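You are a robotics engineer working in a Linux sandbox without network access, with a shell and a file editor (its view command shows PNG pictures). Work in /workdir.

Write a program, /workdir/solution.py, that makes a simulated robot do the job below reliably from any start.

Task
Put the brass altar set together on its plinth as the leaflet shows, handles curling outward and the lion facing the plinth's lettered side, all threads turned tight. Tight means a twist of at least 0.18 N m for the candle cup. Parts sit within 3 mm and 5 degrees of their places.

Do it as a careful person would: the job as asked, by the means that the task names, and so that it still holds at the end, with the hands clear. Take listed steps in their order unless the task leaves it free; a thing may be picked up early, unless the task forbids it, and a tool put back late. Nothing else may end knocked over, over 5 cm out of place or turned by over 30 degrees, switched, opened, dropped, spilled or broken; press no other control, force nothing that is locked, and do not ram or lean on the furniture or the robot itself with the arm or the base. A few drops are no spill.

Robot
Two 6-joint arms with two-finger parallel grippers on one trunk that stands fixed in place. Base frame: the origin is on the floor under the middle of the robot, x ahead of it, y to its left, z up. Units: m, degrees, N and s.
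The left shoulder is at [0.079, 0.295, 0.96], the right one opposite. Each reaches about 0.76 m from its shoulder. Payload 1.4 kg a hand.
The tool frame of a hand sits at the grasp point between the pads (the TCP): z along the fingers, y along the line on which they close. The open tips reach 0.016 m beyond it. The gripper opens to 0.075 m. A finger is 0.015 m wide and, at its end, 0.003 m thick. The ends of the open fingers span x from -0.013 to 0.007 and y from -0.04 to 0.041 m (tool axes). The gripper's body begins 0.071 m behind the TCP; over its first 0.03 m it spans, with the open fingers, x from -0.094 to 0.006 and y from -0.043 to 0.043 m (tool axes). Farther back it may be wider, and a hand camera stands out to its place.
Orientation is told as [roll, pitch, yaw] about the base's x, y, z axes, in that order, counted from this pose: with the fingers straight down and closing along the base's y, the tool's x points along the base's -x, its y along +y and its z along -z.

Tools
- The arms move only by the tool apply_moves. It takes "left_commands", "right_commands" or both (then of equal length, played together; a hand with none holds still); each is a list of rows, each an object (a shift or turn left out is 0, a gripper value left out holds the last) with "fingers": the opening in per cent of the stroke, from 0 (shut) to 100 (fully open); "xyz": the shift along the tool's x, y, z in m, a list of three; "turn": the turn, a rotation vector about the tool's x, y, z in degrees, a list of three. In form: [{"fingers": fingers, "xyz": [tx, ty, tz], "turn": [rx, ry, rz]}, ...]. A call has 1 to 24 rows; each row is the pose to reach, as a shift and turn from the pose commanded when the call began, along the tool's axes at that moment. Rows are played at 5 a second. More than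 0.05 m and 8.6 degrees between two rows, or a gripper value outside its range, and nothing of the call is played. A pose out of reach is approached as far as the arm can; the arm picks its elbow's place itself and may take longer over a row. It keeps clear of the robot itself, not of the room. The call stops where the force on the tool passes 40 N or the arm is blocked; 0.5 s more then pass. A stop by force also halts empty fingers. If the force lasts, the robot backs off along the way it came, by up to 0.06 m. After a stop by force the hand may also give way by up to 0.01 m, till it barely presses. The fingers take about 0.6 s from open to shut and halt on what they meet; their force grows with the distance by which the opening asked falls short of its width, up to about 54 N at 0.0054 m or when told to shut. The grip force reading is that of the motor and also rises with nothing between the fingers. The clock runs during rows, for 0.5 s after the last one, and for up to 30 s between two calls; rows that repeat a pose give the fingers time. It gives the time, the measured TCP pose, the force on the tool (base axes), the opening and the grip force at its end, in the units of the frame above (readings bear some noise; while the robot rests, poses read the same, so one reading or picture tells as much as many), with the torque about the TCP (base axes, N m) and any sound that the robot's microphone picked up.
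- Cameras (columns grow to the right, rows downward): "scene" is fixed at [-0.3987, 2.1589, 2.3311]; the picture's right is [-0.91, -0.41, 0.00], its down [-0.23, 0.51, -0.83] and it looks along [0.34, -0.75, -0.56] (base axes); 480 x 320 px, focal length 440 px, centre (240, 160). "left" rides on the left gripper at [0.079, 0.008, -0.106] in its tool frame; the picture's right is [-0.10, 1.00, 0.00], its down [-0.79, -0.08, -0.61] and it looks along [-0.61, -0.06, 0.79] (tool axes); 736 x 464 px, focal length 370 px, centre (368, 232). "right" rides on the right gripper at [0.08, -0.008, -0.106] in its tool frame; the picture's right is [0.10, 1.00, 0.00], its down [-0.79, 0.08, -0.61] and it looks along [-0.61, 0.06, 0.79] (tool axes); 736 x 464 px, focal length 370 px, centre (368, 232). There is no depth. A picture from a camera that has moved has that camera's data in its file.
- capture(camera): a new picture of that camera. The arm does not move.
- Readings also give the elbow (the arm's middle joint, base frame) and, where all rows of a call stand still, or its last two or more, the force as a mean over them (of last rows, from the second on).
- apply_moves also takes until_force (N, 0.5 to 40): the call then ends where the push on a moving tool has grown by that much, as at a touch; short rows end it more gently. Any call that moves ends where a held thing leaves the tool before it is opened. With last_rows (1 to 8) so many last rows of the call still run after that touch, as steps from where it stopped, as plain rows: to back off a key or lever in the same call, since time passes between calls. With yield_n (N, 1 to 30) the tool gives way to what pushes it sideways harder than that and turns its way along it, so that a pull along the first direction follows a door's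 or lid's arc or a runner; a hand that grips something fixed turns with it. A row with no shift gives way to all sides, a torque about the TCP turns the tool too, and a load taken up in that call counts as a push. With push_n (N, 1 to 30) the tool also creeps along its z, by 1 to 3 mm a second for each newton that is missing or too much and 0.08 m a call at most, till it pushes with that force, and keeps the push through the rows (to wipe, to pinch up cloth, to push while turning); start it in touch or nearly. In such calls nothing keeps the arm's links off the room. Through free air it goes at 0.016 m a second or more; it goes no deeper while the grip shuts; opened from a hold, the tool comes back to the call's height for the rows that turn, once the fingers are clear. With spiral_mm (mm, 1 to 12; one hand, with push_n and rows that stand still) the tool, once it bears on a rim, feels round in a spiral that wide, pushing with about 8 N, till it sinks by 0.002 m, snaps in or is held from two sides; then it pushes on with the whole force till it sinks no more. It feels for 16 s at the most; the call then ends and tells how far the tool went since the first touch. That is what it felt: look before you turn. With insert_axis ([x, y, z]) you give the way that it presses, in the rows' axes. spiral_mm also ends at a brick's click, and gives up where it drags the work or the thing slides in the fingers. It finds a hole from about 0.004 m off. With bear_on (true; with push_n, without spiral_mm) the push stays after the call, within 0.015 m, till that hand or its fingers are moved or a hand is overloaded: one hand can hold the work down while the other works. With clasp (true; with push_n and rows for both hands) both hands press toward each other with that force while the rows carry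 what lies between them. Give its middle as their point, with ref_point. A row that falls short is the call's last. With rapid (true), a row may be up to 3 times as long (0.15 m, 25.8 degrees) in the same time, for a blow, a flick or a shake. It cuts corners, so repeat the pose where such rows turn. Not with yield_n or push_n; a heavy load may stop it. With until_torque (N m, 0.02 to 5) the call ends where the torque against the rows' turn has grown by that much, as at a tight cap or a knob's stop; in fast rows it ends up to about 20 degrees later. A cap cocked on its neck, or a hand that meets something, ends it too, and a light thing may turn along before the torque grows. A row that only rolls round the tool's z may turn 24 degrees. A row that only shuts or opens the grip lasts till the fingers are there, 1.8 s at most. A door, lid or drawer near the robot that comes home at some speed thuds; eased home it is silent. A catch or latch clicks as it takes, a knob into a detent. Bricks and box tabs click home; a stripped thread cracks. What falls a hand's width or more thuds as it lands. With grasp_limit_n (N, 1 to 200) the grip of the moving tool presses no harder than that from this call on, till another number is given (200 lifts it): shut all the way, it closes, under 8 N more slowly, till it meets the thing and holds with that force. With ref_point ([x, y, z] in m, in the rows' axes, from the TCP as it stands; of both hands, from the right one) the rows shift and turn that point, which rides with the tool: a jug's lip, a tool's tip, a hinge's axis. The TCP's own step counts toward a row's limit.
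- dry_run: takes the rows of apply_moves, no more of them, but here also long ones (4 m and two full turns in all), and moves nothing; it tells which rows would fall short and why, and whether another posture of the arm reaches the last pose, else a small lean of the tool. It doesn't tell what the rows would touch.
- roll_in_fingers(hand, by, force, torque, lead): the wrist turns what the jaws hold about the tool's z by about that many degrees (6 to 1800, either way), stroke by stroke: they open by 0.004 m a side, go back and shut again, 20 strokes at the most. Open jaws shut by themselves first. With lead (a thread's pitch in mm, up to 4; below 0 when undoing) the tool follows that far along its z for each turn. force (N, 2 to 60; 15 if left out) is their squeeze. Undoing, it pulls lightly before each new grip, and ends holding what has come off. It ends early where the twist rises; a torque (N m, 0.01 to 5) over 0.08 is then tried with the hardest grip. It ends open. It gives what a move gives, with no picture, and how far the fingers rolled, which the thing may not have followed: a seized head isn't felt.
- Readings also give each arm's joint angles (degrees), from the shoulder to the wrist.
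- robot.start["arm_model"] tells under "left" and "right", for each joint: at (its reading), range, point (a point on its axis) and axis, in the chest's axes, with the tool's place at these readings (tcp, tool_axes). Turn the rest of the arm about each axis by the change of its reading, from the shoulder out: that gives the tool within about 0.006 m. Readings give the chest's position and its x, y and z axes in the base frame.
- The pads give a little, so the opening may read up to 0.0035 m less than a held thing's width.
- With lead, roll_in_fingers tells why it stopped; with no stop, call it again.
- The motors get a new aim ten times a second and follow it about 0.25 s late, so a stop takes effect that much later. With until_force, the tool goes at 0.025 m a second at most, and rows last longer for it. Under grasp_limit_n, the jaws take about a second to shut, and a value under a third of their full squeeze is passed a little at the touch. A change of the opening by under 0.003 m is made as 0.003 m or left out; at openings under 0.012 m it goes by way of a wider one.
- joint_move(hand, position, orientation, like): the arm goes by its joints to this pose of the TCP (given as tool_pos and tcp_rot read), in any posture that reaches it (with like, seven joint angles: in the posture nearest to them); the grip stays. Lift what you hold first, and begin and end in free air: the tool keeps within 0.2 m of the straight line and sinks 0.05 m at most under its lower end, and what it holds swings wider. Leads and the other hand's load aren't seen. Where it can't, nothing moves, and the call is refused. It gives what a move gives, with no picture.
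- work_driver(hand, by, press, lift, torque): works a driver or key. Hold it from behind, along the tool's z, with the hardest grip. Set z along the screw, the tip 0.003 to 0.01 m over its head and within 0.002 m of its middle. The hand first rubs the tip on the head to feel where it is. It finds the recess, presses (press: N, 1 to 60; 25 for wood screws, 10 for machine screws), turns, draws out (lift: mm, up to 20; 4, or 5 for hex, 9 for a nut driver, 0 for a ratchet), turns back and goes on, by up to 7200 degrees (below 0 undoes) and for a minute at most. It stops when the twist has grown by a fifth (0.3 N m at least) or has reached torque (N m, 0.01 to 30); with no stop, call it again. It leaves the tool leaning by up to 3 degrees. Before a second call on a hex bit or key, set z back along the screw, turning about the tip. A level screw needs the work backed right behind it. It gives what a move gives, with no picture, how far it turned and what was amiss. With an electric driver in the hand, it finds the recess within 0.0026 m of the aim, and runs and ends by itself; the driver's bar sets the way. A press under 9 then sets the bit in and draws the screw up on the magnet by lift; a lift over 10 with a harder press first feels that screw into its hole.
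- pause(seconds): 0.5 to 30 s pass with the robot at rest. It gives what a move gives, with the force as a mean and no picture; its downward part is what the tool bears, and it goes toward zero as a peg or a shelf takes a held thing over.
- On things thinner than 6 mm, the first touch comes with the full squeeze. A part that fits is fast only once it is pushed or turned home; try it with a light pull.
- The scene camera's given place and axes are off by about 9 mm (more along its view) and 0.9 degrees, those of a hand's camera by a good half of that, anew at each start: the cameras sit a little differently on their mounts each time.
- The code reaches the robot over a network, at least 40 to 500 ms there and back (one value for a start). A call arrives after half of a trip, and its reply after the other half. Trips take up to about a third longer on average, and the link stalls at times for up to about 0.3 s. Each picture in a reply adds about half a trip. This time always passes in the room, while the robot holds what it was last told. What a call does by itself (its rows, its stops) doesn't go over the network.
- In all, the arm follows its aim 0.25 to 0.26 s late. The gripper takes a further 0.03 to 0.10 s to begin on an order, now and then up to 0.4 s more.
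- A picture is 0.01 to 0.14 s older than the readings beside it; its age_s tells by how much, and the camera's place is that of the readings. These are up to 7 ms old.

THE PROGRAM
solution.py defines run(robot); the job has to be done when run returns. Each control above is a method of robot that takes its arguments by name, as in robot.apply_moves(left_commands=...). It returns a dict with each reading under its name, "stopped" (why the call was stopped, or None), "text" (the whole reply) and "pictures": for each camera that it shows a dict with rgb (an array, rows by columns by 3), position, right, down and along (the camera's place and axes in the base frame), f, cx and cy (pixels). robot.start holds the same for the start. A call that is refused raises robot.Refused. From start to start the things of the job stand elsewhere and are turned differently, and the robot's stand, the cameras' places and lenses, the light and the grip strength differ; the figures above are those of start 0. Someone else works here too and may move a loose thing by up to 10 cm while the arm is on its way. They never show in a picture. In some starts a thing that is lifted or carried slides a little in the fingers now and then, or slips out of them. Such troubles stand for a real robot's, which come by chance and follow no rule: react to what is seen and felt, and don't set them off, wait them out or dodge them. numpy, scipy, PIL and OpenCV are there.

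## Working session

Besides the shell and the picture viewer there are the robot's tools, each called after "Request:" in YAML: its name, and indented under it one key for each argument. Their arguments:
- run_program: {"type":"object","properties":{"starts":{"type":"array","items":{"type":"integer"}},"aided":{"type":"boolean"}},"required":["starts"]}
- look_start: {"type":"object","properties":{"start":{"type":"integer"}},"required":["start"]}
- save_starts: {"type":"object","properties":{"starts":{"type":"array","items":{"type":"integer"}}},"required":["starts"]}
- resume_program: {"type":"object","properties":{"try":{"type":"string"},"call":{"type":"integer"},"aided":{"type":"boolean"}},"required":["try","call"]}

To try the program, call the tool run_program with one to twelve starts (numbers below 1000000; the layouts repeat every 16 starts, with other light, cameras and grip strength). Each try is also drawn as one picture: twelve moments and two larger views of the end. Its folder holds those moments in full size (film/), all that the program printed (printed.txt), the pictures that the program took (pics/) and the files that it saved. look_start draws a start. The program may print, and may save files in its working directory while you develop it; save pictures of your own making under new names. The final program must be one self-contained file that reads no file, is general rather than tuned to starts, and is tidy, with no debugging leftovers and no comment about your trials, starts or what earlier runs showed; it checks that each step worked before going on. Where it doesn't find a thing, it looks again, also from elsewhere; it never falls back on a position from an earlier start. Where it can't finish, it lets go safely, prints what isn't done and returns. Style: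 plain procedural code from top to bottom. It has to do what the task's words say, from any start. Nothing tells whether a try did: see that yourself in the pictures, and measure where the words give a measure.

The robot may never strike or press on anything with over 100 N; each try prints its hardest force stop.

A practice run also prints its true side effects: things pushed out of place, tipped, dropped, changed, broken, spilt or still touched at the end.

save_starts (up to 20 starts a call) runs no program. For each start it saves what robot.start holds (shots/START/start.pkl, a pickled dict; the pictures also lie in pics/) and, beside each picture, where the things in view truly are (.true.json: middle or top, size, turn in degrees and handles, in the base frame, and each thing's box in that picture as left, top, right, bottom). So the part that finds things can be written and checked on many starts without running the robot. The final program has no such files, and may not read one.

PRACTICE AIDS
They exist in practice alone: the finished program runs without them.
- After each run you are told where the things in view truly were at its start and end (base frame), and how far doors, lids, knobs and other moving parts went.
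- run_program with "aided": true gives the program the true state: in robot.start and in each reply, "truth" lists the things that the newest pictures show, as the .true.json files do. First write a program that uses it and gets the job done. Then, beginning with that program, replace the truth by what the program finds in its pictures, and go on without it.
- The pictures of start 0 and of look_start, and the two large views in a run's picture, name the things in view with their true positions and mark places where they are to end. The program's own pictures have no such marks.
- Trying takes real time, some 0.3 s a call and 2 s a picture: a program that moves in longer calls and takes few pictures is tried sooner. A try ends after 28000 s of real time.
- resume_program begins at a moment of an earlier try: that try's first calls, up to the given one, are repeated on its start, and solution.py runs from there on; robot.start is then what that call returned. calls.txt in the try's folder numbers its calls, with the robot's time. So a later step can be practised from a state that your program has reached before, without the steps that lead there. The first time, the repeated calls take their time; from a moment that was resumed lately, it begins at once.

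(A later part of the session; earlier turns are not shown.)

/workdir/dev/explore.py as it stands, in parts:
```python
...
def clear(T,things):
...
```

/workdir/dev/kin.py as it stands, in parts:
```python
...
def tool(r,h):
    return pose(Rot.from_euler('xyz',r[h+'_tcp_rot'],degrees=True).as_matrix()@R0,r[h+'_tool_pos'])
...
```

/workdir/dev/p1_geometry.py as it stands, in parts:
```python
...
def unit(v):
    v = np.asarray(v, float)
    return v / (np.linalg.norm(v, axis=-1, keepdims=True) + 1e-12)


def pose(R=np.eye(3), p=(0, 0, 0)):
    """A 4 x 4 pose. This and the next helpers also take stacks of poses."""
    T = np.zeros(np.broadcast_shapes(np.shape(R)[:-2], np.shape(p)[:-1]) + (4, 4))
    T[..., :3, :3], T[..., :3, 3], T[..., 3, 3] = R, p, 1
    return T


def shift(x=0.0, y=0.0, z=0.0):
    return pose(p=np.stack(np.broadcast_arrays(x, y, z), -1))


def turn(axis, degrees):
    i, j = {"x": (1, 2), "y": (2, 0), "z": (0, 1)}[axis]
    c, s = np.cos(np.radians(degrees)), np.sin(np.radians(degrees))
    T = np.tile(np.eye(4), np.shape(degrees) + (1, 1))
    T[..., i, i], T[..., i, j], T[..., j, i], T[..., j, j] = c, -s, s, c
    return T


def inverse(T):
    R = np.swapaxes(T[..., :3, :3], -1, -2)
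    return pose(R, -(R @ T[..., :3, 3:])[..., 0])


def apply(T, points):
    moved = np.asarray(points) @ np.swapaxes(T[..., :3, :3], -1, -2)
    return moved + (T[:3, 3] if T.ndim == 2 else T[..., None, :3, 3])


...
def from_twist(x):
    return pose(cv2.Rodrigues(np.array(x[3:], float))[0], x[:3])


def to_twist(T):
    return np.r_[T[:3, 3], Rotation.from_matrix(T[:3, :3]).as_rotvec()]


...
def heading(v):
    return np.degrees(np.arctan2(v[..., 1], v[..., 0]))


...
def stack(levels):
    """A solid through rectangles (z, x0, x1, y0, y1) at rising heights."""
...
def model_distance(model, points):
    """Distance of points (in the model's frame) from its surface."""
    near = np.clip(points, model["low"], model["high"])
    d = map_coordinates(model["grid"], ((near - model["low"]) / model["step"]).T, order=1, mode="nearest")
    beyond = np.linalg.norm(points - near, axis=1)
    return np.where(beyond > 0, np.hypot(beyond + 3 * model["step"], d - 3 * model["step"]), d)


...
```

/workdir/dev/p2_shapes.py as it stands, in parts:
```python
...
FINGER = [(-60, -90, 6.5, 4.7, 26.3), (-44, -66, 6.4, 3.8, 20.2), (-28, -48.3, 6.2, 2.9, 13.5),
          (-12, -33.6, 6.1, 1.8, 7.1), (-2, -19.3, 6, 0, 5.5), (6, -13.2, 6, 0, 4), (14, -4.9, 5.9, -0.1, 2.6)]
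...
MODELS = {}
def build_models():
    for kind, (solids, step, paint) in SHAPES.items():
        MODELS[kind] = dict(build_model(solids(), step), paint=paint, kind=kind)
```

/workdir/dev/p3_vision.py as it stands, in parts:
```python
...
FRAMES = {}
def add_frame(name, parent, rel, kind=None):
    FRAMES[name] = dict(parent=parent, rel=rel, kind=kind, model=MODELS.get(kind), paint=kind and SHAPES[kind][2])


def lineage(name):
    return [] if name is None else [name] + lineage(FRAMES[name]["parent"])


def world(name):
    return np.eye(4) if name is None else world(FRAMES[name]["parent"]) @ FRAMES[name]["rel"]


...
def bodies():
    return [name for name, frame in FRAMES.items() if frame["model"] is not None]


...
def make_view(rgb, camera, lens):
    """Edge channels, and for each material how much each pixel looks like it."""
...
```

```bash
cd /workdir && cat > dev/p4_arm.py <<'E'
from p3_vision import *  # DEV
from scipy.spatial import cKDTree

# ---------------------------------------------------------------- the arms

SIDES = {"left": 1, "right": -1}
LIMITS = np.array([[-148, 173], [-88, 118], [20, 175], [-88, 88], [2, 178], [-118, 118]])
UPPER_ARM, FOREARM = 0.264, np.array([0.245, 0.06])
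FINGERS_DOWN = turn("y", 180)
STROKE = 0.075
ARMS = {}
STATE = {}


class Setback(Exception):
    """A step went wrong in a way that another look and another try may mend."""


def other(hand):
    return "right" if hand == "left" else "left"


def shoulder(hand):
    return STATE["chest"] @ shift(0.06, 0.3 * SIDES[hand])


def joint_frames(hand, q):
    """The frames of the six joints and of the tool."""
    side, q = SIDES[hand], np.moveaxis(q, -1, 0)
    frames = [shoulder(hand) @ turn("z", -side * q[0])]
    for link in (shift(0.02) @ turn("y", q[1]), shift(z=UPPER_ARM) @ turn("y", q[2] - 90),
                 shift(FOREARM[0], 0, FOREARM[1]) @ turn("y", q[3]), shift(0.074) @ turn("z", side * (q[4] - 90)),
                 turn("x", -side * q[5]), shift(0.1663, 0, -0.044) @ turn("y", 90)):
        frames.append(frames[-1] @ link)
    return frames


def solve_joints(hand, T):
    """The joint angles for tool poses, and the degrees left to the nearest limit."""
    side, T = SIDES[hand], inverse(shoulder(hand)) @ T
    wrist = T[..., :3, 3] - 0.1663 * T[..., :3, 2] - 0.044 * T[..., :3, 0]
    swing = heading(wrist)
    T = turn("z", -swing) @ T
    yaw, pitch = np.arcsin(np.clip(T[..., 1, 2], -1, 1)), np.arctan2(-T[..., 2, 2], T[..., 0, 2])
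    rest = turn("z", -np.degrees(yaw)) @ turn("y", -np.degrees(pitch)) @ T
    out = np.hypot(wrist[..., 0], wrist[..., 1]) - 0.02 - 0.074 * np.cos(pitch)
    high = wrist[..., 2] + 0.074 * np.sin(pitch)
    a, b, c = UPPER_ARM, np.hypot(*FOREARM), np.hypot(out, high)
    raised = np.arctan2(out, high) - np.arccos(np.clip((a * a + c * c - b * b) / (2 * a * c), -1, 1))
    bent = np.arccos(np.clip((c * c - a * a - b * b) / (2 * a * b), -1, 1)) + np.arctan2(*FOREARM[::-1])
    q = np.degrees(np.stack([-side * np.radians(swing), raised, bent, pitch - raised - bent + np.pi / 2,
                             np.pi / 2 + side * yaw, -side * np.arctan2(rest[..., 2, 1], rest[..., 1, 1])], -1))
    return q, np.minimum(q - LIMITS[:, 0], LIMITS[:, 1] - q).min(-1)


def leaning(azimuth, tilt, roll=0):
    """Fingers tilted from straight down toward an azimuth, then rolled."""
    return turn("z", azimuth) @ turn("y", -np.asarray(tilt)) @ FINGERS_DOWN @ turn("z", roll)


def joints(hand):
    return ARMS[hand]["read"] + ARMS[hand]["offsets"]


def stage(readings):
    """Set the hands' frames from their joint readings and openings."""
    for hand, (q, opening) in readings.items():
        ARMS[hand].update(read=q, opening=opening)
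        FRAMES[hand]["rel"] = joint_frames(hand, joints(hand))[-1]
        FRAMES[hand + " finger +"]["rel"] = shift(y=opening / 2)
        FRAMES[hand + " finger -"]["rel"] = shift(y=-opening / 2)


def read_pose(reply, hand):
    R = Rotation.from_euler("xyz", reply[hand + "_tcp_rot"], degrees=True).as_matrix()
    return pose(R, reply[hand + "_tool_pos"]) @ FINGERS_DOWN


def take_readings(reply):
    STATE["reply"] = reply
    STATE["readings"] = {h: (solve_joints(h, read_pose(reply, h))[0], reply[h + "_opening"]) for h in SIDES}
    stage(STATE["readings"])


def set_up_arms(robot):
    start = robot.start
    STATE.update(robot=robot, table=None,
                 chest=pose(Rotation.from_matrix(np.array(start["chest axes"]).T).as_matrix(), start["chest position"]))
    for hand in SIDES:
        picture = start["pictures"][hand]
        R = Rotation.from_matrix(np.array([picture["right"], picture["down"], picture["along"]]).T).as_matrix()
        ARMS[hand] = dict(offsets=np.zeros(6), lens=np.array([picture["f"], picture["cx"] - 0.5, picture["cy"] - 0.5]))
        add_frame(hand, None, np.eye(4))
        add_frame(hand + " camera", hand, inverse(read_pose(start, hand)) @ pose(R, picture["position"]))
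        for kind in ("finger +", "finger -", "palm"):
            add_frame(hand + " " + kind, hand, np.eye(4), kind)
    take_readings(start)


def held(hand):
    return next((name for name, frame in FRAMES.items() if frame["parent"] == hand and not name.startswith(hand)), None)


def obstacles():
    return [name for name in bodies() if lineage(name)[-1] not in SIDES]


# ---------------------------------------------------------------- clearance


def hand_spheres(opening):
    """Centres, radii and wanted extra room of spheres that fill a hand, in its tool frame."""
    levels, spheres = np.array(FINGER), []
    for z in (14.7, 10, 4, -3, -12, -23, -36, -50):
        back, front, inner, outer = (np.interp(z, levels[:, 0], levels[:, k]) for k in range(1, 5))
        r = (outer - inner) / 2
        for x in np.linspace(back + r - 1, front - r + 1, min(6, int((front - back) / max(4, 2.2 * r)) + 1)):
            spheres += [(x, k * (opening / MM / 2 + inner + r), z, r, (14.7 - z) / 20) for k in (-1, 1)]
    wide = max(30, opening / MM / 2 + 12)
    spheres += [(x, y, -76, 19, 5) for x in np.linspace(-78, -8, 4) for y in np.linspace(-wide, wide, 5)]
    spheres += [(-44, 0, z, 32, 6) for z in (-105, -135, -166)] + [(x, 0, -125, 9, 5) for x in (0, 16, 32, 48, 64)]
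    spheres += [(85, 0, -118, 24, 4)]
    spheres = np.array(spheres) * MM
    return spheres[:, :3], spheres[:, 3], spheres[:, 4]


def coarse_skin(kind, spacing=0.009):
    skin = MODELS[kind]["skin"]
    return skin[np.unique(np.floor(skin / spacing), axis=0, return_index=True)[1]]


def arm_spheres(hand, q, opening, load=None):
    """World centres (poses x spheres x 3) and padded radii for an arm, its hand and points that it carries."""
    frames = joint_frames(hand, q)
    centres, radii, extra = hand_spheres(opening)
    links = [apply(frames[1], [(0, 0, z) for z in (0.12, 0.19, 0.264)]),
             apply(frames[2], [(x, 0, 0.06) for x in np.linspace(0.03, 0.245, 6)]),
             apply(frames[3], [(0.04, 0, 0.03), (0.074, 0, 0.045)]), apply(frames[4], [(0, 0, 0)])]
    load = np.zeros((0, 3)) if load is None else load
    points = np.concatenate(links + [apply(frames[-1], np.vstack([centres, load]))], 1)
    return points, np.r_[np.full(12, 0.048), radii + extra, np.full(len(load), 1.5 * MM)]


def carried(hand):
    name = held(hand)
    return name and apply(FRAMES[name]["rel"], coarse_skin(FRAMES[name]["kind"]))


def room_from_things(points, radii, names):
    """How far each sphere is from the table, the robot's trunk and the named things, up to a few centimetres."""
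    room = np.maximum(points[..., 0] - 0.15, points[..., 2] - STATE["chest"][2, 3] + 0.05) - radii
    room = np.minimum(room, np.hypot(points[..., 0], points[..., 1]) - 0.1 - radii)
    if STATE["table"] is not None:
        room = np.minimum(room, points[..., 2] - STATE["table"] - radii)
    radii = np.broadcast_to(radii, room.shape)
    for name in names:
        model, W = FRAMES[name]["model"], world(name)
        middle, size = apply(W, (model["low"] + model["high"]) / 2), np.linalg.norm(model["high"] - model["low"]) / 2
        near = np.sum((points - middle) ** 2, -1) < (size + radii + 0.03) ** 2
        if near.any():
            room[near] = np.minimum(room[near], model_distance(model, apply(inverse(W), points[near])) - radii[near])
    return room


def room_between(points, radii, other_points, other_radii):
    room = np.full(points.shape[:-1], 1.0)
    near = ((points > other_points.min(0) - 0.12) & (points < other_points.max(0) + 0.12)).all(-1)
    if near.any():
        d, k = cKDTree(other_points).query(points[near], 6)
        room[near] = (d - other_radii[k]).min(1) - np.broadcast_to(radii, room.shape)[near]
    return room


def clearance(hand, q, opening, load=None, skip=(), mind_other=True):
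    """The least room round an arm for each row of joint angles."""
    points, radii = arm_spheres(hand, q, opening, load)
    room = room_from_things(points, radii, [name for name in obstacles() if name not in skip]).min(1)
    lens = apply(joint_frames(hand, q)[-1], [(0.085, 0, -0.118), (0, 0, 0)])
    room = np.minimum(room, np.linalg.norm(lens[:, :, None] - points[:, None, :9], axis=3).min((1, 2)) - 0.075)
    if mind_other:
        there, sizes = arm_spheres(other(hand), joints(other(hand))[None], ARMS[other(hand)]["opening"],
                                   carried(other(hand)))
        room = np.minimum(room, room_between(points, radii, there[0], sizes).min(1) - 0.004)
    return room


# ---------------------------------------------------------------- moves


def play(hand, poses, **options):
    """Lead the tool through the poses; returns why it was stopped, or None."""
    q = solve_joints(hand, np.array(poses))[0] - ARMS[hand]["offsets"]
    aims, now = joint_frames(hand, q)[-1], read_pose(STATE["reply"], hand)
    for first in range(0, len(aims), 24):
        twists = [to_twist(inverse(now) @ T) for T in aims[first:first + 24]]
        rows = [dict(xyz=x[:3].tolist(), turn=np.degrees(x[3:]).tolist()) for x in twists]
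        take_readings(STATE["robot"].apply_moves(**{hand + "_commands": rows}, **options))
        if STATE["reply"]["stopped"]:
            trace("stopped", STATE["reply"]["stopped"][:110])  # DEV
            return STATE["reply"]["stopped"]
        now = aims[first:first + 24][-1]
    return None


def between(A, B, step=0.02, angle=6.0):
    """Poses along the straight way from A to B."""
    distance, degrees = gap(A, B)
    x, count = to_twist(inverse(A) @ B), int(max(distance / step, degrees / angle)) + 1
    return [A @ from_twist(x * (k + 1) / count) for k in range(count)]


def glide(hand, goal, step=0.02, **options):
    """A straight move that has to get through."""
    stopped = play(hand, between(joint_frames(hand, joints(hand))[-1], goal, step), **options)
    if stopped:
        raise Setback("the %s arm was stopped: %s" % (hand, stopped))


def settle(hand, goal, tolerance, tries=5, weights=(1, 1, 1)):
    """Repeat small moves until the joints' friction has let the tool come close to the goal."""
    for _ in range(tries):
        if np.linalg.norm((world(hand) - goal)[:3, 3] * weights) < tolerance and gap(world(hand), goal)[1] < 0.8:
            return
        glide(hand, goal)


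def joint_path(hand, corners, step):
    """Joint angles along straight lines in joint space, a row's length apart."""
    path = []
    for a, b in zip(corners, corners[1:]):
        q = a + np.linspace(0, 1, 81)[:, None] * (b - a)
        T = joint_frames(hand, q)[-1]
        cosine = (np.sum(T[1:, :3, :3] * T[:-1, :3, :3], (1, 2)) - 1) / 2
        rows = np.r_[0, np.cumsum(np.maximum(np.linalg.norm(np.diff(T[:, :3, 3], axis=0), axis=1) / step,
                                             np.degrees(np.arccos(np.clip(cosine, -1, 1))) / 7.5))]
        share = np.interp(np.linspace(0, rows[-1], int(rows[-1]) + 2)[1:], rows, np.linspace(0, 1, 81))
        path += list(a + share[:, None] * (b - a))
    return np.array(path)


def find_path(hand, goal, step):
    """Corners of a free way to the goal's joint angles: direct, or over higher and nearer postures."""
    start, random, load, opening = joints(hand), np.random.default_rng(0), carried(hand), ARMS[hand]["opening"]
    ends = joint_frames(hand, np.array([start, goal]))[-1]
    ends_room = clearance(hand, np.array([start, goal]), opening, load)
    ways = [[start, goal]]
    for k in range(260):
        size = 0.25 + k / 130
        lifts = [np.minimum(random.uniform(0, 0.11) * size, 0.25) * UP
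                 - random.uniform(0, 0.06) * size * unit((T - shoulder(hand))[:3, 3] * [1, 1, 0]) for T in ends]
        vias = [solve_joints(hand, shift(*lift) @ T)[0] for lift, T in zip(lifts, ends)]
        if k % 3 == 2:
            vias.insert(1, np.mean(vias, 0) + size * random.normal([0, -12, 5, 0, 0, 0], [8, 8, 10, 12, 10, 15]))
        ways.append([start] + [np.clip(q, LIMITS[:, 0] + 4, LIMITS[:, 1] - 4) for q in vias] + [goal])
    best = (-1.0, None)
    for corners in ways:
        path = joint_path(hand, corners, step / 2)
        away = np.linalg.norm(joint_frames(hand, path)[-1][:, None, :3, 3] - ends[:, :3, 3], axis=2)
        spare = (clearance(hand, path, opening, load) - np.minimum((ends_room + 0.3 * away).min(1), 0.025)).min()
        if spare > -0.002:
            return corners
        best = max(best, (spare, corners), key=lambda way: way[0])
    if best[0] < -0.012:
        raise Setback("no free way for the %s arm" % hand)
    return best[1]


def travel(hand, goal):
    """Go to a tool pose through free air."""
    step = 0.025 if held(hand) else 0.04
    path = joint_path(hand, find_path(hand, solve_joints(hand, goal)[0], step), step)
    stopped = play(hand, joint_frames(hand, path)[-1])
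    if stopped:
        raise Setback("the %s arm was stopped on its way: %s" % (hand, stopped))


def park(hand):
    """Draw an arm back beside the trunk."""
    rest = shoulder(hand) @ shift(0.13, 0.2 * SIDES[hand], 0.06) @ leaning(30 * SIDES[hand], 0)
    if gap(world(hand), rest)[0] > 0.02:
        travel(hand, rest)


def move_fingers(hand, opening, **options):
    rows = [dict(fingers=float(np.clip(100 * opening / STROKE, 0, 100)))]
    take_readings(STATE["robot"].apply_moves(**{hand + "_commands": rows}, **options))


def look(hand):
    """A picture from a hand's camera, with the readings that belong to it."""
    picture = STATE["robot"].capture(camera=hand)["pictures"][hand]
    take_readings(STATE["reply"])
    view = make_view(picture["rgb"], hand + " camera", ARMS[hand]["lens"])
    return dict(view, hand=hand, readings=STATE["readings"])
E
cat > dev/p0_dev.py <<'E'
"""dev-only helpers, injected as builtins"""
import builtins, pickle, time, os
import numpy as np
np.set_printoptions(precision=2,suppress=True,linewidth=170)
LOG=dict(f=None,t0=time.time(),n=0)
def trace(*a):
    from p4_arm import STATE
    if LOG['f'] is None: LOG['f']=open('trace.txt','w')
    a=[('%.2f'%x if isinstance(x,(float,np.floating)) else x) for x in a]
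    print('[%4d %5.0f %4.0f]'%(LOG['n'],STATE.get('reply',{}).get('time',0),time.time()-LOG['t0']),*a,file=LOG['f'],flush=True)
builtins.trace=trace
class Spy:
    def __init__(s,robot): s.r=robot; s.start=robot.start; s.Refused=robot.Refused
    def __getattr__(s,k):
        def f(**kw):
            LOG['n']+=1; return getattr(s.r,k)(**kw)
        return f
E
cat > solution.py <<'E'
import os; os.environ['OPENBLAS_NUM_THREADS']='1'
import sys
sys.path.insert(0,'/workdir/dev')
import p0_dev, pickle
from p4_arm import *
def run(robot):
    build_models(); set_up_arms(p0_dev.Spy(robot)); V=[]
    for h in SIDES: move_fingers(h,STROKE)
    park('right')
    for h in SIDES:
        s=SIDES[h]
        for x,y,az,tilt in ((0.2,0.17,10,-5),(0.3,0.17,10,22),(0.32,-0.05,0,22),(0.22,-0.05,0,-5),(0.22,-0.25,-10,-5),(0.31,-0.25,-10,22)):
            travel(h,shoulder(h)@shift(x,s*y,0.04)@leaning(s*az,tilt)); v=look(h); V.append(dict(rgb=v['rgb'],hand=h,readings=v['readings']))
            trace(h,gap(world(h),shoulder(h)@shift(x,s*y,0.04)@leaning(s*az,tilt)))
        park(h)
    pickle.dump((V,{k:v for k,v in robot.start.items()}),open('survey.pkl','wb'))
E
cd dev; OPENBLAS_NUM_THREADS=1 python3 -c "
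import p0_dev
from p4_arm import *
import pickle,types,kin
build_models()
d=pickle.load(open('../shots/1/start.pkl','rb'))
set_up_arms(types.SimpleNamespace(start=d))
for h in SIDES:
    print(joints(h),d[h+'_joint angles'],gap(world(h),read_pose(d,h)),(FRAMES[h+' camera']['rel']-kin.CAM[h])[:3,3]*1000,ARMS[h]['lens'],clearance(h,joints(h)[None],0.075), len(hand_spheres(.07)[0]))
    s=SIDES[h]
    for x,y,az,tilt in ((0.2,0.17,10,-5),(0.3,0.17,10,22),(0.32,-0.05,0,22),(0.22,-0.05,0,-5),(0.22,-0.25,-10,-5),(0.31,-0.25,-10,22),(.13,.2,30,0)):
        q,m=solve_joints(h,shoulder(h)@shift(x,s*y,0.04)@leaning(s*az,tilt)); print(q,m,clearance(h,q[None],0.075,mind_other=False))
"
```

```text
[ 10.2487   5.3562 102.2651  72.6223  89.6527   9.9488] [10.2, 5.4, 0.0, 102.2, 72.7, 89.6, 9.9] (np.float64(2.220446049250313e-16), np.float64(8.765255784096387e-15)) [-0.4037 -1.1693  0.3781] [370.1 367.5 231.5] [0.0645] 107
[-34.9801  10.5468  89.5633  84.4242  92.1093 -24.8965] 3.5758092397242933 [0.0688]
[-30.808    5.8356  93.9995  59.4746  82.3527 -19.41  ] 28.525389566185012 [0.1005]
[ 9.509   0.7592 99.4922 58.0225 93.5481  8.8279] 29.977479290039277 [0.098]
[10.1843  3.7316 97.2752 83.9147 89.117  10.1463] 4.085259714870176 [0.0495]
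[43.1555 26.1788 68.7529 89.2574 87.2679 33.0555] -1.2573634948941077 [0.067]
[ 40.4525  18.7456  78.0565  63.9952 100.9446  28.5956] 24.004816134853428 [0.102]
[-52.8659   1.467   98.569   79.964   90.     -22.8659] 8.035995040855639 [0.0723]
[45.6338 20.8879 74.2823 84.69   90.2837 45.3337] [45.7, 20.9, 0.0, 74.3, 84.7, 90.3, 45.3] (np.float64(1.1631705747361534e-16), np.float64(1.0416555274182141e-14)) [-0.6153 -0.168  -0.303 ] [370.1 367.5 231.5] [0.0621] 107
[-34.9801  10.5468  89.5633  84.4242  92.1093 -24.8965] 3.5758092397242933 [0.0688]
[-30.808    5.8356  93.9995  59.4746  82.3527 -19.41  ] 28.525389566185012 [0.1005]
[ 9.509   0.7592 99.4922 58.0225 93.5481  8.8279] 29.977479290039277 [0.098]
[10.1843  3.7316 97.2752 83.9147 89.117  10.1463] 4.085259714870176 [0.0495]
[43.1555 26.1788 68.7529 89.2574 87.2679 33.0555] -1.2573634948941077 [0.067]
[ 40.4525  18.7456  78.0565  63.9952 100.9446  28.5956] 24.004816134853428 [0.102]
[-52.8659   1.467   98.569   79.964   90.     -22.8659] 8.035995040855639 [0.0723]
```

```bash
cd /workdir && sed -i 's/((0.2,0.17,10,-5),(0.3,0.17,10,22),(0.32,-0.05,0,22),(0.22,-0.05,0,-5),(0.22,-0.25,-10,-5),(0.31,-0.25,-10,22))/((0.17,0.17,10,0),(0.33,0.17,10,22),(0.34,-0.05,0,22),(0.18,-0.05,0,0),(0.18,-0.24,-10,2),(0.33,-0.25,-10,22))/' solution.py
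```

```text
(no output)
```

Request:
run_program:
  starts: [0,1,7,8,10,14]

```text
start 0: the program ran to its end; ended at 43 s after 29 calls; force stops 0; side effects: none; picture: runs/007_start0/film.png
truly, at the start (base frame, m): wooden plinth middle [0.576, 0.152, 0.757], turned -89.0 degrees; brass censer middle [0.651, 0.491, 0.788], turned -75.0 degrees; copper ash cup middle [0.366, 0.229, 0.763], turned -4.0 degrees; lion lid middle [0.491, 0.389, 0.771], turned -2.0 degrees; curled handle middle [0.533, 0.549, 0.747], turned -100.0 degrees; brass candlestick middle [0.612, -0.145, 0.806], turned -150.0 degrees; drip pan middle [0.501, -0.122, 0.748], turned 55.0 degrees; curled handle middle [0.446, 0.278, 0.747], turned 55.0 degrees; brass candlestick middle [0.518, -0.218, 0.806], turned 90.0 degrees; drip pan middle [0.397, 0.007, 0.748], turned -169.0 degrees; candle cup middle [0.359, 0.375, 0.755], turned -83.0 degrees; candle cup middle [0.743, 0.092, 0.755], turned 85.0 degrees
truly, at the end (base frame, m): wooden plinth middle [0.576, 0.152, 0.757], turned -89.0 degrees; brass censer middle [0.651, 0.491, 0.788], turned -75.0 degrees; copper ash cup middle [0.366, 0.229, 0.763], turned -4.0 degrees; lion lid middle [0.491, 0.389, 0.771], turned -2.0 degrees; curled handle middle [0.533, 0.549, 0.747], turned -100.0 degrees; brass candlestick middle [0.612, -0.145, 0.806], turned -150.0 degrees; drip pan middle [0.501, -0.122, 0.748], turned 55.0 degrees; brass candlestick middle [0.518, -0.218, 0.806], turned 90.0 degrees; drip pan middle [0.397, 0.007, 0.748], turned -169.0 degrees; candle cup middle [0.359, 0.375, 0.755], turned -83.0 degrees; candle cup middle [0.743, 0.092, 0.755], turned 85.0 degrees

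start 1: the program ran to its end; ended at 41 s after 29 calls; force stops 0; side effects: none; picture: runs/007_start1/film.png
truly, at the start (base frame, m): wooden plinth middle [0.555, 0.2, 0.757], turned -90.0 degrees; brass censer middle [0.631, 0.504, 0.788], turned 140.0 degrees; copper ash cup middle [0.362, 0.434, 0.763], turned 94.0 degrees; lion lid middle [0.454, 0.47, 0.771], turned 132.0 degrees; curled handle middle [0.46, 0.216, 0.747], turned 50.0 degrees; brass candlestick middle [0.702, -0.013, 0.806], turned -130.0 degrees; drip pan middle [0.447, -0.09, 0.748], turned -89.0 degrees; curled handle middle [0.352, 0.346, 0.747], turned -129.0 degrees; brass candlestick middle [0.703, -0.19, 0.806], turned 5.0 degrees; drip pan middle [0.423, 0.014, 0.748], turned 24.0 degrees; candle cup middle [0.459, 0.12, 0.755], turned 176.0 degrees; candle cup middle [0.447, 0.352, 0.755], turned 156.0 degrees
truly, at the end (base frame, m): wooden plinth middle [0.555, 0.2, 0.757], turned -90.0 degrees; brass censer middle [0.631, 0.504, 0.788], turned 140.0 degrees; copper ash cup middle [0.362, 0.434, 0.763], turned 94.0 degrees; lion lid middle [0.454, 0.47, 0.771], turned 132.0 degrees; curled handle middle [0.46, 0.216, 0.747], turned 50.0 degrees; brass candlestick middle [0.702, -0.013, 0.806], turned -130.0 degrees; drip pan middle [0.447, -0.09, 0.748], turned -89.0 degrees; curled handle middle [0.352, 0.346, 0.747], turned -129.0 degrees; brass candlestick middle [0.703, -0.19, 0.806], turned 5.0 degrees; drip pan middle [0.423, 0.014, 0.748], turned 24.0 degrees; candle cup middle [0.459, 0.12, 0.755], turned 176.0 degrees; candle cup middle [0.447, 0.352, 0.755], turned 156.0 degrees

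start 7: the program ran to its end; ended at 37 s after 29 calls; force stops 0; side effects: none; picture: runs/007_start7/film.png
truly, at the start (base frame, m): wooden plinth middle [0.625, 0.071, 0.757], turned -105.0 degrees; brass censer middle [0.484, 0.435, 0.788], turned -174.0 degrees; copper ash cup middle [0.32, 0.285, 0.763], turned -56.0 degrees; lion lid middle [0.416, 0.289, 0.771], turned -161.0 degrees; curled handle middle [0.561, 0.336, 0.747], turned -62.0 degrees; brass candlestick middle [0.612, -0.173, 0.806], turned 24.0 degrees; drip pan middle [0.378, -0.159, 0.748], turned 6.0 degrees; curled handle middle [0.38, -0.008, 0.747], turned 133.0 degrees; brass candlestick middle [0.604, -0.334, 0.806], turned -141.0 degrees; drip pan middle [0.399, -0.436, 0.748], turned -165.0 degrees; candle cup middle [0.404, 0.08, 0.755], turned 166.0 degrees; candle cup middle [0.524, -0.226, 0.755], turned 140.0 degrees
truly, at the end (base frame, m): wooden plinth middle [0.625, 0.071, 0.757], turned -105.0 degrees; brass censer middle [0.484, 0.435, 0.788], turned -174.0 degrees; copper ash cup middle [0.32, 0.285, 0.763], turned -56.0 degrees; lion lid middle [0.416, 0.289, 0.771], turned -161.0 degrees; curled handle middle [0.561, 0.336, 0.747], turned -62.0 degrees; brass candlestick middle [0.612, -0.173, 0.806], turned 24.0 degrees; drip pan middle [0.378, -0.159, 0.748], turned 6.0 degrees; curled handle middle [0.38, -0.008, 0.747], turned 133.0 degrees; brass candlestick middle [0.604, -0.334, 0.806], turned -141.0 degrees; drip pan middle [0.399, -0.436, 0.748], turned -165.0 degrees; candle cup middle [0.404, 0.08, 0.755], turned 166.0 degrees; candle cup middle [0.524, -0.226, 0.755], turned 140.0 degrees

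start 8: the program ran to its end; ended at 35 s after 29 calls; force stops 0; side effects: none; picture: runs/007_start8/film.png
truly, at the start (base frame, m): wooden plinth middle [0.436, 0.21, 0.757], turned -98.0 degrees; brass censer middle [0.554, 0.508, 0.788], turned -140.0 degrees; copper ash cup middle [0.273, 0.394, 0.763], turned 53.0 degrees; lion lid middle [0.351, 0.52, 0.771], turned 126.0 degrees; curled handle middle [0.307, 0.318, 0.75], turned -144.0 degrees; brass candlestick middle [0.629, 0.006, 0.806], turned -154.0 degrees; drip pan middle [0.3, -0.111, 0.748], turned 82.0 degrees; curled handle middle [0.273, 0.498, 0.747], turned -6.0 degrees; brass candlestick middle [0.534, -0.117, 0.806], turned 93.0 degrees; drip pan middle [0.44, -0.054, 0.748], turned 18.0 degrees; candle cup middle [0.595, 0.246, 0.755], turned 102.0 degrees; candle cup middle [0.292, 0.071, 0.755], turned 61.0 degrees
truly, at the end (base frame, m): wooden plinth middle [0.436, 0.21, 0.757], turned -98.0 degrees; brass censer middle [0.554, 0.508, 0.788], turned -140.0 degrees; copper ash cup middle [0.273, 0.394, 0.763], turned 53.0 degrees; lion lid middle [0.351, 0.52, 0.771], turned 126.0 degrees; curled handle middle [0.307, 0.318, 0.75], turned -144.0 degrees; brass candlestick middle [0.629, 0.006, 0.806], turned -154.0 degrees; drip pan middle [0.3, -0.111, 0.748], turned 82.0 degrees; curled handle middle [0.273, 0.498, 0.747], turned -6.0 degrees; brass candlestick middle [0.534, -0.117, 0.806], turned 93.0 degrees; drip pan middle [0.44, -0.054, 0.748], turned 18.0 degrees; candle cup middle [0.595, 0.246, 0.755], turned 102.0 degrees; candle cup middle [0.292, 0.071, 0.755], turned 61.0 degrees

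start 10: the program ran to its end; ended at 36 s after 29 calls; force stops 0; side effects: none; picture: runs/007_start10/film.png
truly, at the start (base frame, m): wooden plinth middle [0.505, 0.15, 0.757], turned -90.0 degrees; brass censer middle [0.495, 0.489, 0.788], turned 163.0 degrees; copper ash cup middle [0.391, 0.302, 0.763], turned 23.0 degrees; lion lid middle [0.379, 0.39, 0.771], turned -82.0 degrees; curled handle middle [0.404, 0.005, 0.747], turned 27.0 degrees; brass candlestick middle [0.695, -0.157, 0.806], turned -12.0 degrees; drip pan middle [0.375, -0.15, 0.748], turned 23.0 degrees; curled handle middle [0.302, 0.005, 0.747], turned 100.0 degrees; brass candlestick middle [0.629, -0.248, 0.806], turned 93.0 degrees; drip pan middle [0.434, -0.331, 0.748], turned -54.0 degrees; candle cup middle [0.6, -0.006, 0.755], turned 162.0 degrees; candle cup middle [0.471, -0.089, 0.755], turned -155.0 degrees; leaflet middle [0.732, 0.245, 0.873], turned -90.0 degrees
truly, at the end (base frame, m): wooden plinth middle [0.505, 0.15, 0.757], turned -90.0 degrees; brass censer middle [0.495, 0.489, 0.788], turned 163.0 degrees; copper ash cup middle [0.391, 0.302, 0.763], turned 23.0 degrees; lion lid middle [0.379, 0.39, 0.771], turned -82.0 degrees; curled handle middle [0.404, 0.005, 0.747], turned 27.0 degrees; brass candlestick middle [0.695, -0.157, 0.806], turned -12.0 degrees; drip pan middle [0.375, -0.15, 0.748], turned 23.0 degrees; brass candlestick middle [0.629, -0.248, 0.806], turned 93.0 degrees; drip pan middle [0.434, -0.331, 0.748], turned -54.0 degrees; candle cup middle [0.6, -0.006, 0.755], turned 162.0 degrees; candle cup middle [0.471, -0.089, 0.755], turned -155.0 degrees

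start 14: the program ran to its end; ended at 39 s after 29 calls; force stops 0; side effects: none; picture: runs/007_start14/film.png
truly, at the start (base frame, m): wooden plinth middle [0.505, 0.2, 0.757], turned -90.0 degrees; brass censer middle [0.687, 0.551, 0.788], turned 150.0 degrees; copper ash cup middle [0.669, 0.269, 0.763], turned 162.0 degrees; lion lid middle [0.504, 0.451, 0.771], turned 103.0 degrees; curled handle middle [0.411, 0.28, 0.747], turned 170.0 degrees; brass candlestick middle [0.571, -0.034, 0.806], turned -77.0 degrees; drip pan middle [0.658, 0.095, 0.748], turned 154.0 degrees; curled handle middle [0.363, 0.02, 0.747], turned 41.0 degrees; brass candlestick middle [0.434, -0.199, 0.806], turned 113.0 degrees; drip pan middle [0.45, -0.087, 0.748], turned -147.0 degrees; candle cup middle [0.344, 0.13, 0.755], turned 130.0 degrees; candle cup middle [0.354, -0.133, 0.755], turned -90.0 degrees
truly, at the end (base frame, m): wooden plinth middle [0.505, 0.2, 0.757], turned -90.0 degrees; brass censer middle [0.687, 0.551, 0.788], turned 150.0 degrees; copper ash cup middle [0.669, 0.269, 0.763], turned 162.0 degrees; lion lid middle [0.504, 0.451, 0.771], turned 103.0 degrees; curled handle middle [0.411, 0.28, 0.747], turned 170.0 degrees; brass candlestick middle [0.571, -0.034, 0.806], turned -77.0 degrees; drip pan middle [0.658, 0.095, 0.748], turned 154.0 degrees; curled handle middle [0.363, 0.02, 0.747], turned 41.0 degrees; brass candlestick middle [0.434, -0.199, 0.806], turned 113.0 degrees; drip pan middle [0.45, -0.087, 0.748], turned -147.0 degrees; candle cup middle [0.344, 0.13, 0.755], turned 130.0 degrees; candle cup middle [0.354, -0.133, 0.755], turned -90.0 degrees
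```

```bash
cd /workdir; ls runs; cat runs/*_start10/trace.txt
```

```text
002_start1
003_start10
004_start4
005_start4
006_start4
007_start0
007_start1
007_start10
007_start14
007_start7
007_start8
[   5     9   10] left (np.float64(0.002905431543977353), np.float64(0.23646281403575084))
[   7    11   13] left (np.float64(0.0019449605371537248), np.float64(0.40065602063198097))
[   9    13   16] left (np.float64(0.004209223494624317), np.float64(0.41361024461683793))
[  11    15   18] left (np.float64(0.003143069078535247), np.float64(0.7617323018543796))
[  13    16   20] left (np.float64(0.0036297809066924793), np.float64(0.5788621200365863))
[  15    18   21] left (np.float64(0.0025286993047464747), np.float64(0.6097126723049473))
[  18    23   26] right (np.float64(0.0025070356001842473), np.float64(0.5942422261539461))
[  20    25   28] right (np.float64(0.0012502664702666283), np.float64(0.7706398031141212))
[  22    27   30] right (np.float64(0.0015111807248154104), np.float64(0.2107519789600421))
[  24    28   32] right (np.float64(0.003859505457616282), np.float64(0.5399186854534526))
[  26    30   34] right (np.float64(0.004480627421529114), np.float64(0.5632693676490079))
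[  28    32   36] right (np.float64(0.0017364094881666165), np.float64(0.4693823612426098))
```

```bash
cd /workdir && cat > tmp/sv.py <<'E'
import os; os.environ['OPENBLAS_NUM_THREADS']='1'
import sys; sys.path.insert(0,'/workdir/dev')
import p0_dev,pickle,types,glob,builtins
from p4_arm import *
builtins.trace=lambda *a:print(*[('%.2f'%x if isinstance(x,(float,np.floating)) else x) for x in a])
def load(s,run='007'):
    V,d=pickle.load(open(f'/workdir/runs/{run}_start{s}/survey.pkl','rb'))
    if not MODELS: build_models()
    FRAMES.clear(); set_up_arms(types.SimpleNamespace(start=d))
    return [dict(make_view(v['rgb'],v['hand']+' camera',ARMS[v['hand']]['lens']),hand=v['hand'],readings=v['readings']) for v in V]
def sheet(ims,out,cols):
    ims=list(ims)
    while len(ims)%cols: ims.append(np.zeros_like(ims[0]))
    cv2.imwrite(out,np.vstack([np.hstack(ims[r:r+cols]) for r in range(0,len(ims),cols)]))
def half(i,f=0.62): return cv2.resize(i[::-1,::-1],None,fx=f,fy=f,interpolation=cv2.INTER_AREA)
E
cat > tmp/a.py <<'E'
from sv import *
ims=[]
for s,ks in ((8,(0,3,4,5)),(10,(2,4,7,10)),(14,(1,3,6,11))):
    V=load(s)
    ims+=[half(V[k]['rgb'][:,:,::-1]) for k in ks]
    ims+=[half((255*np.dstack([V[k]['paints'][n] for n in ('wood','brass','copper')])).astype(np.uint8)) for k in ks]
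sheet(ims,'tmp/m.png',4)
E
python3 tmp/a.py
```

```text
(no output)
```

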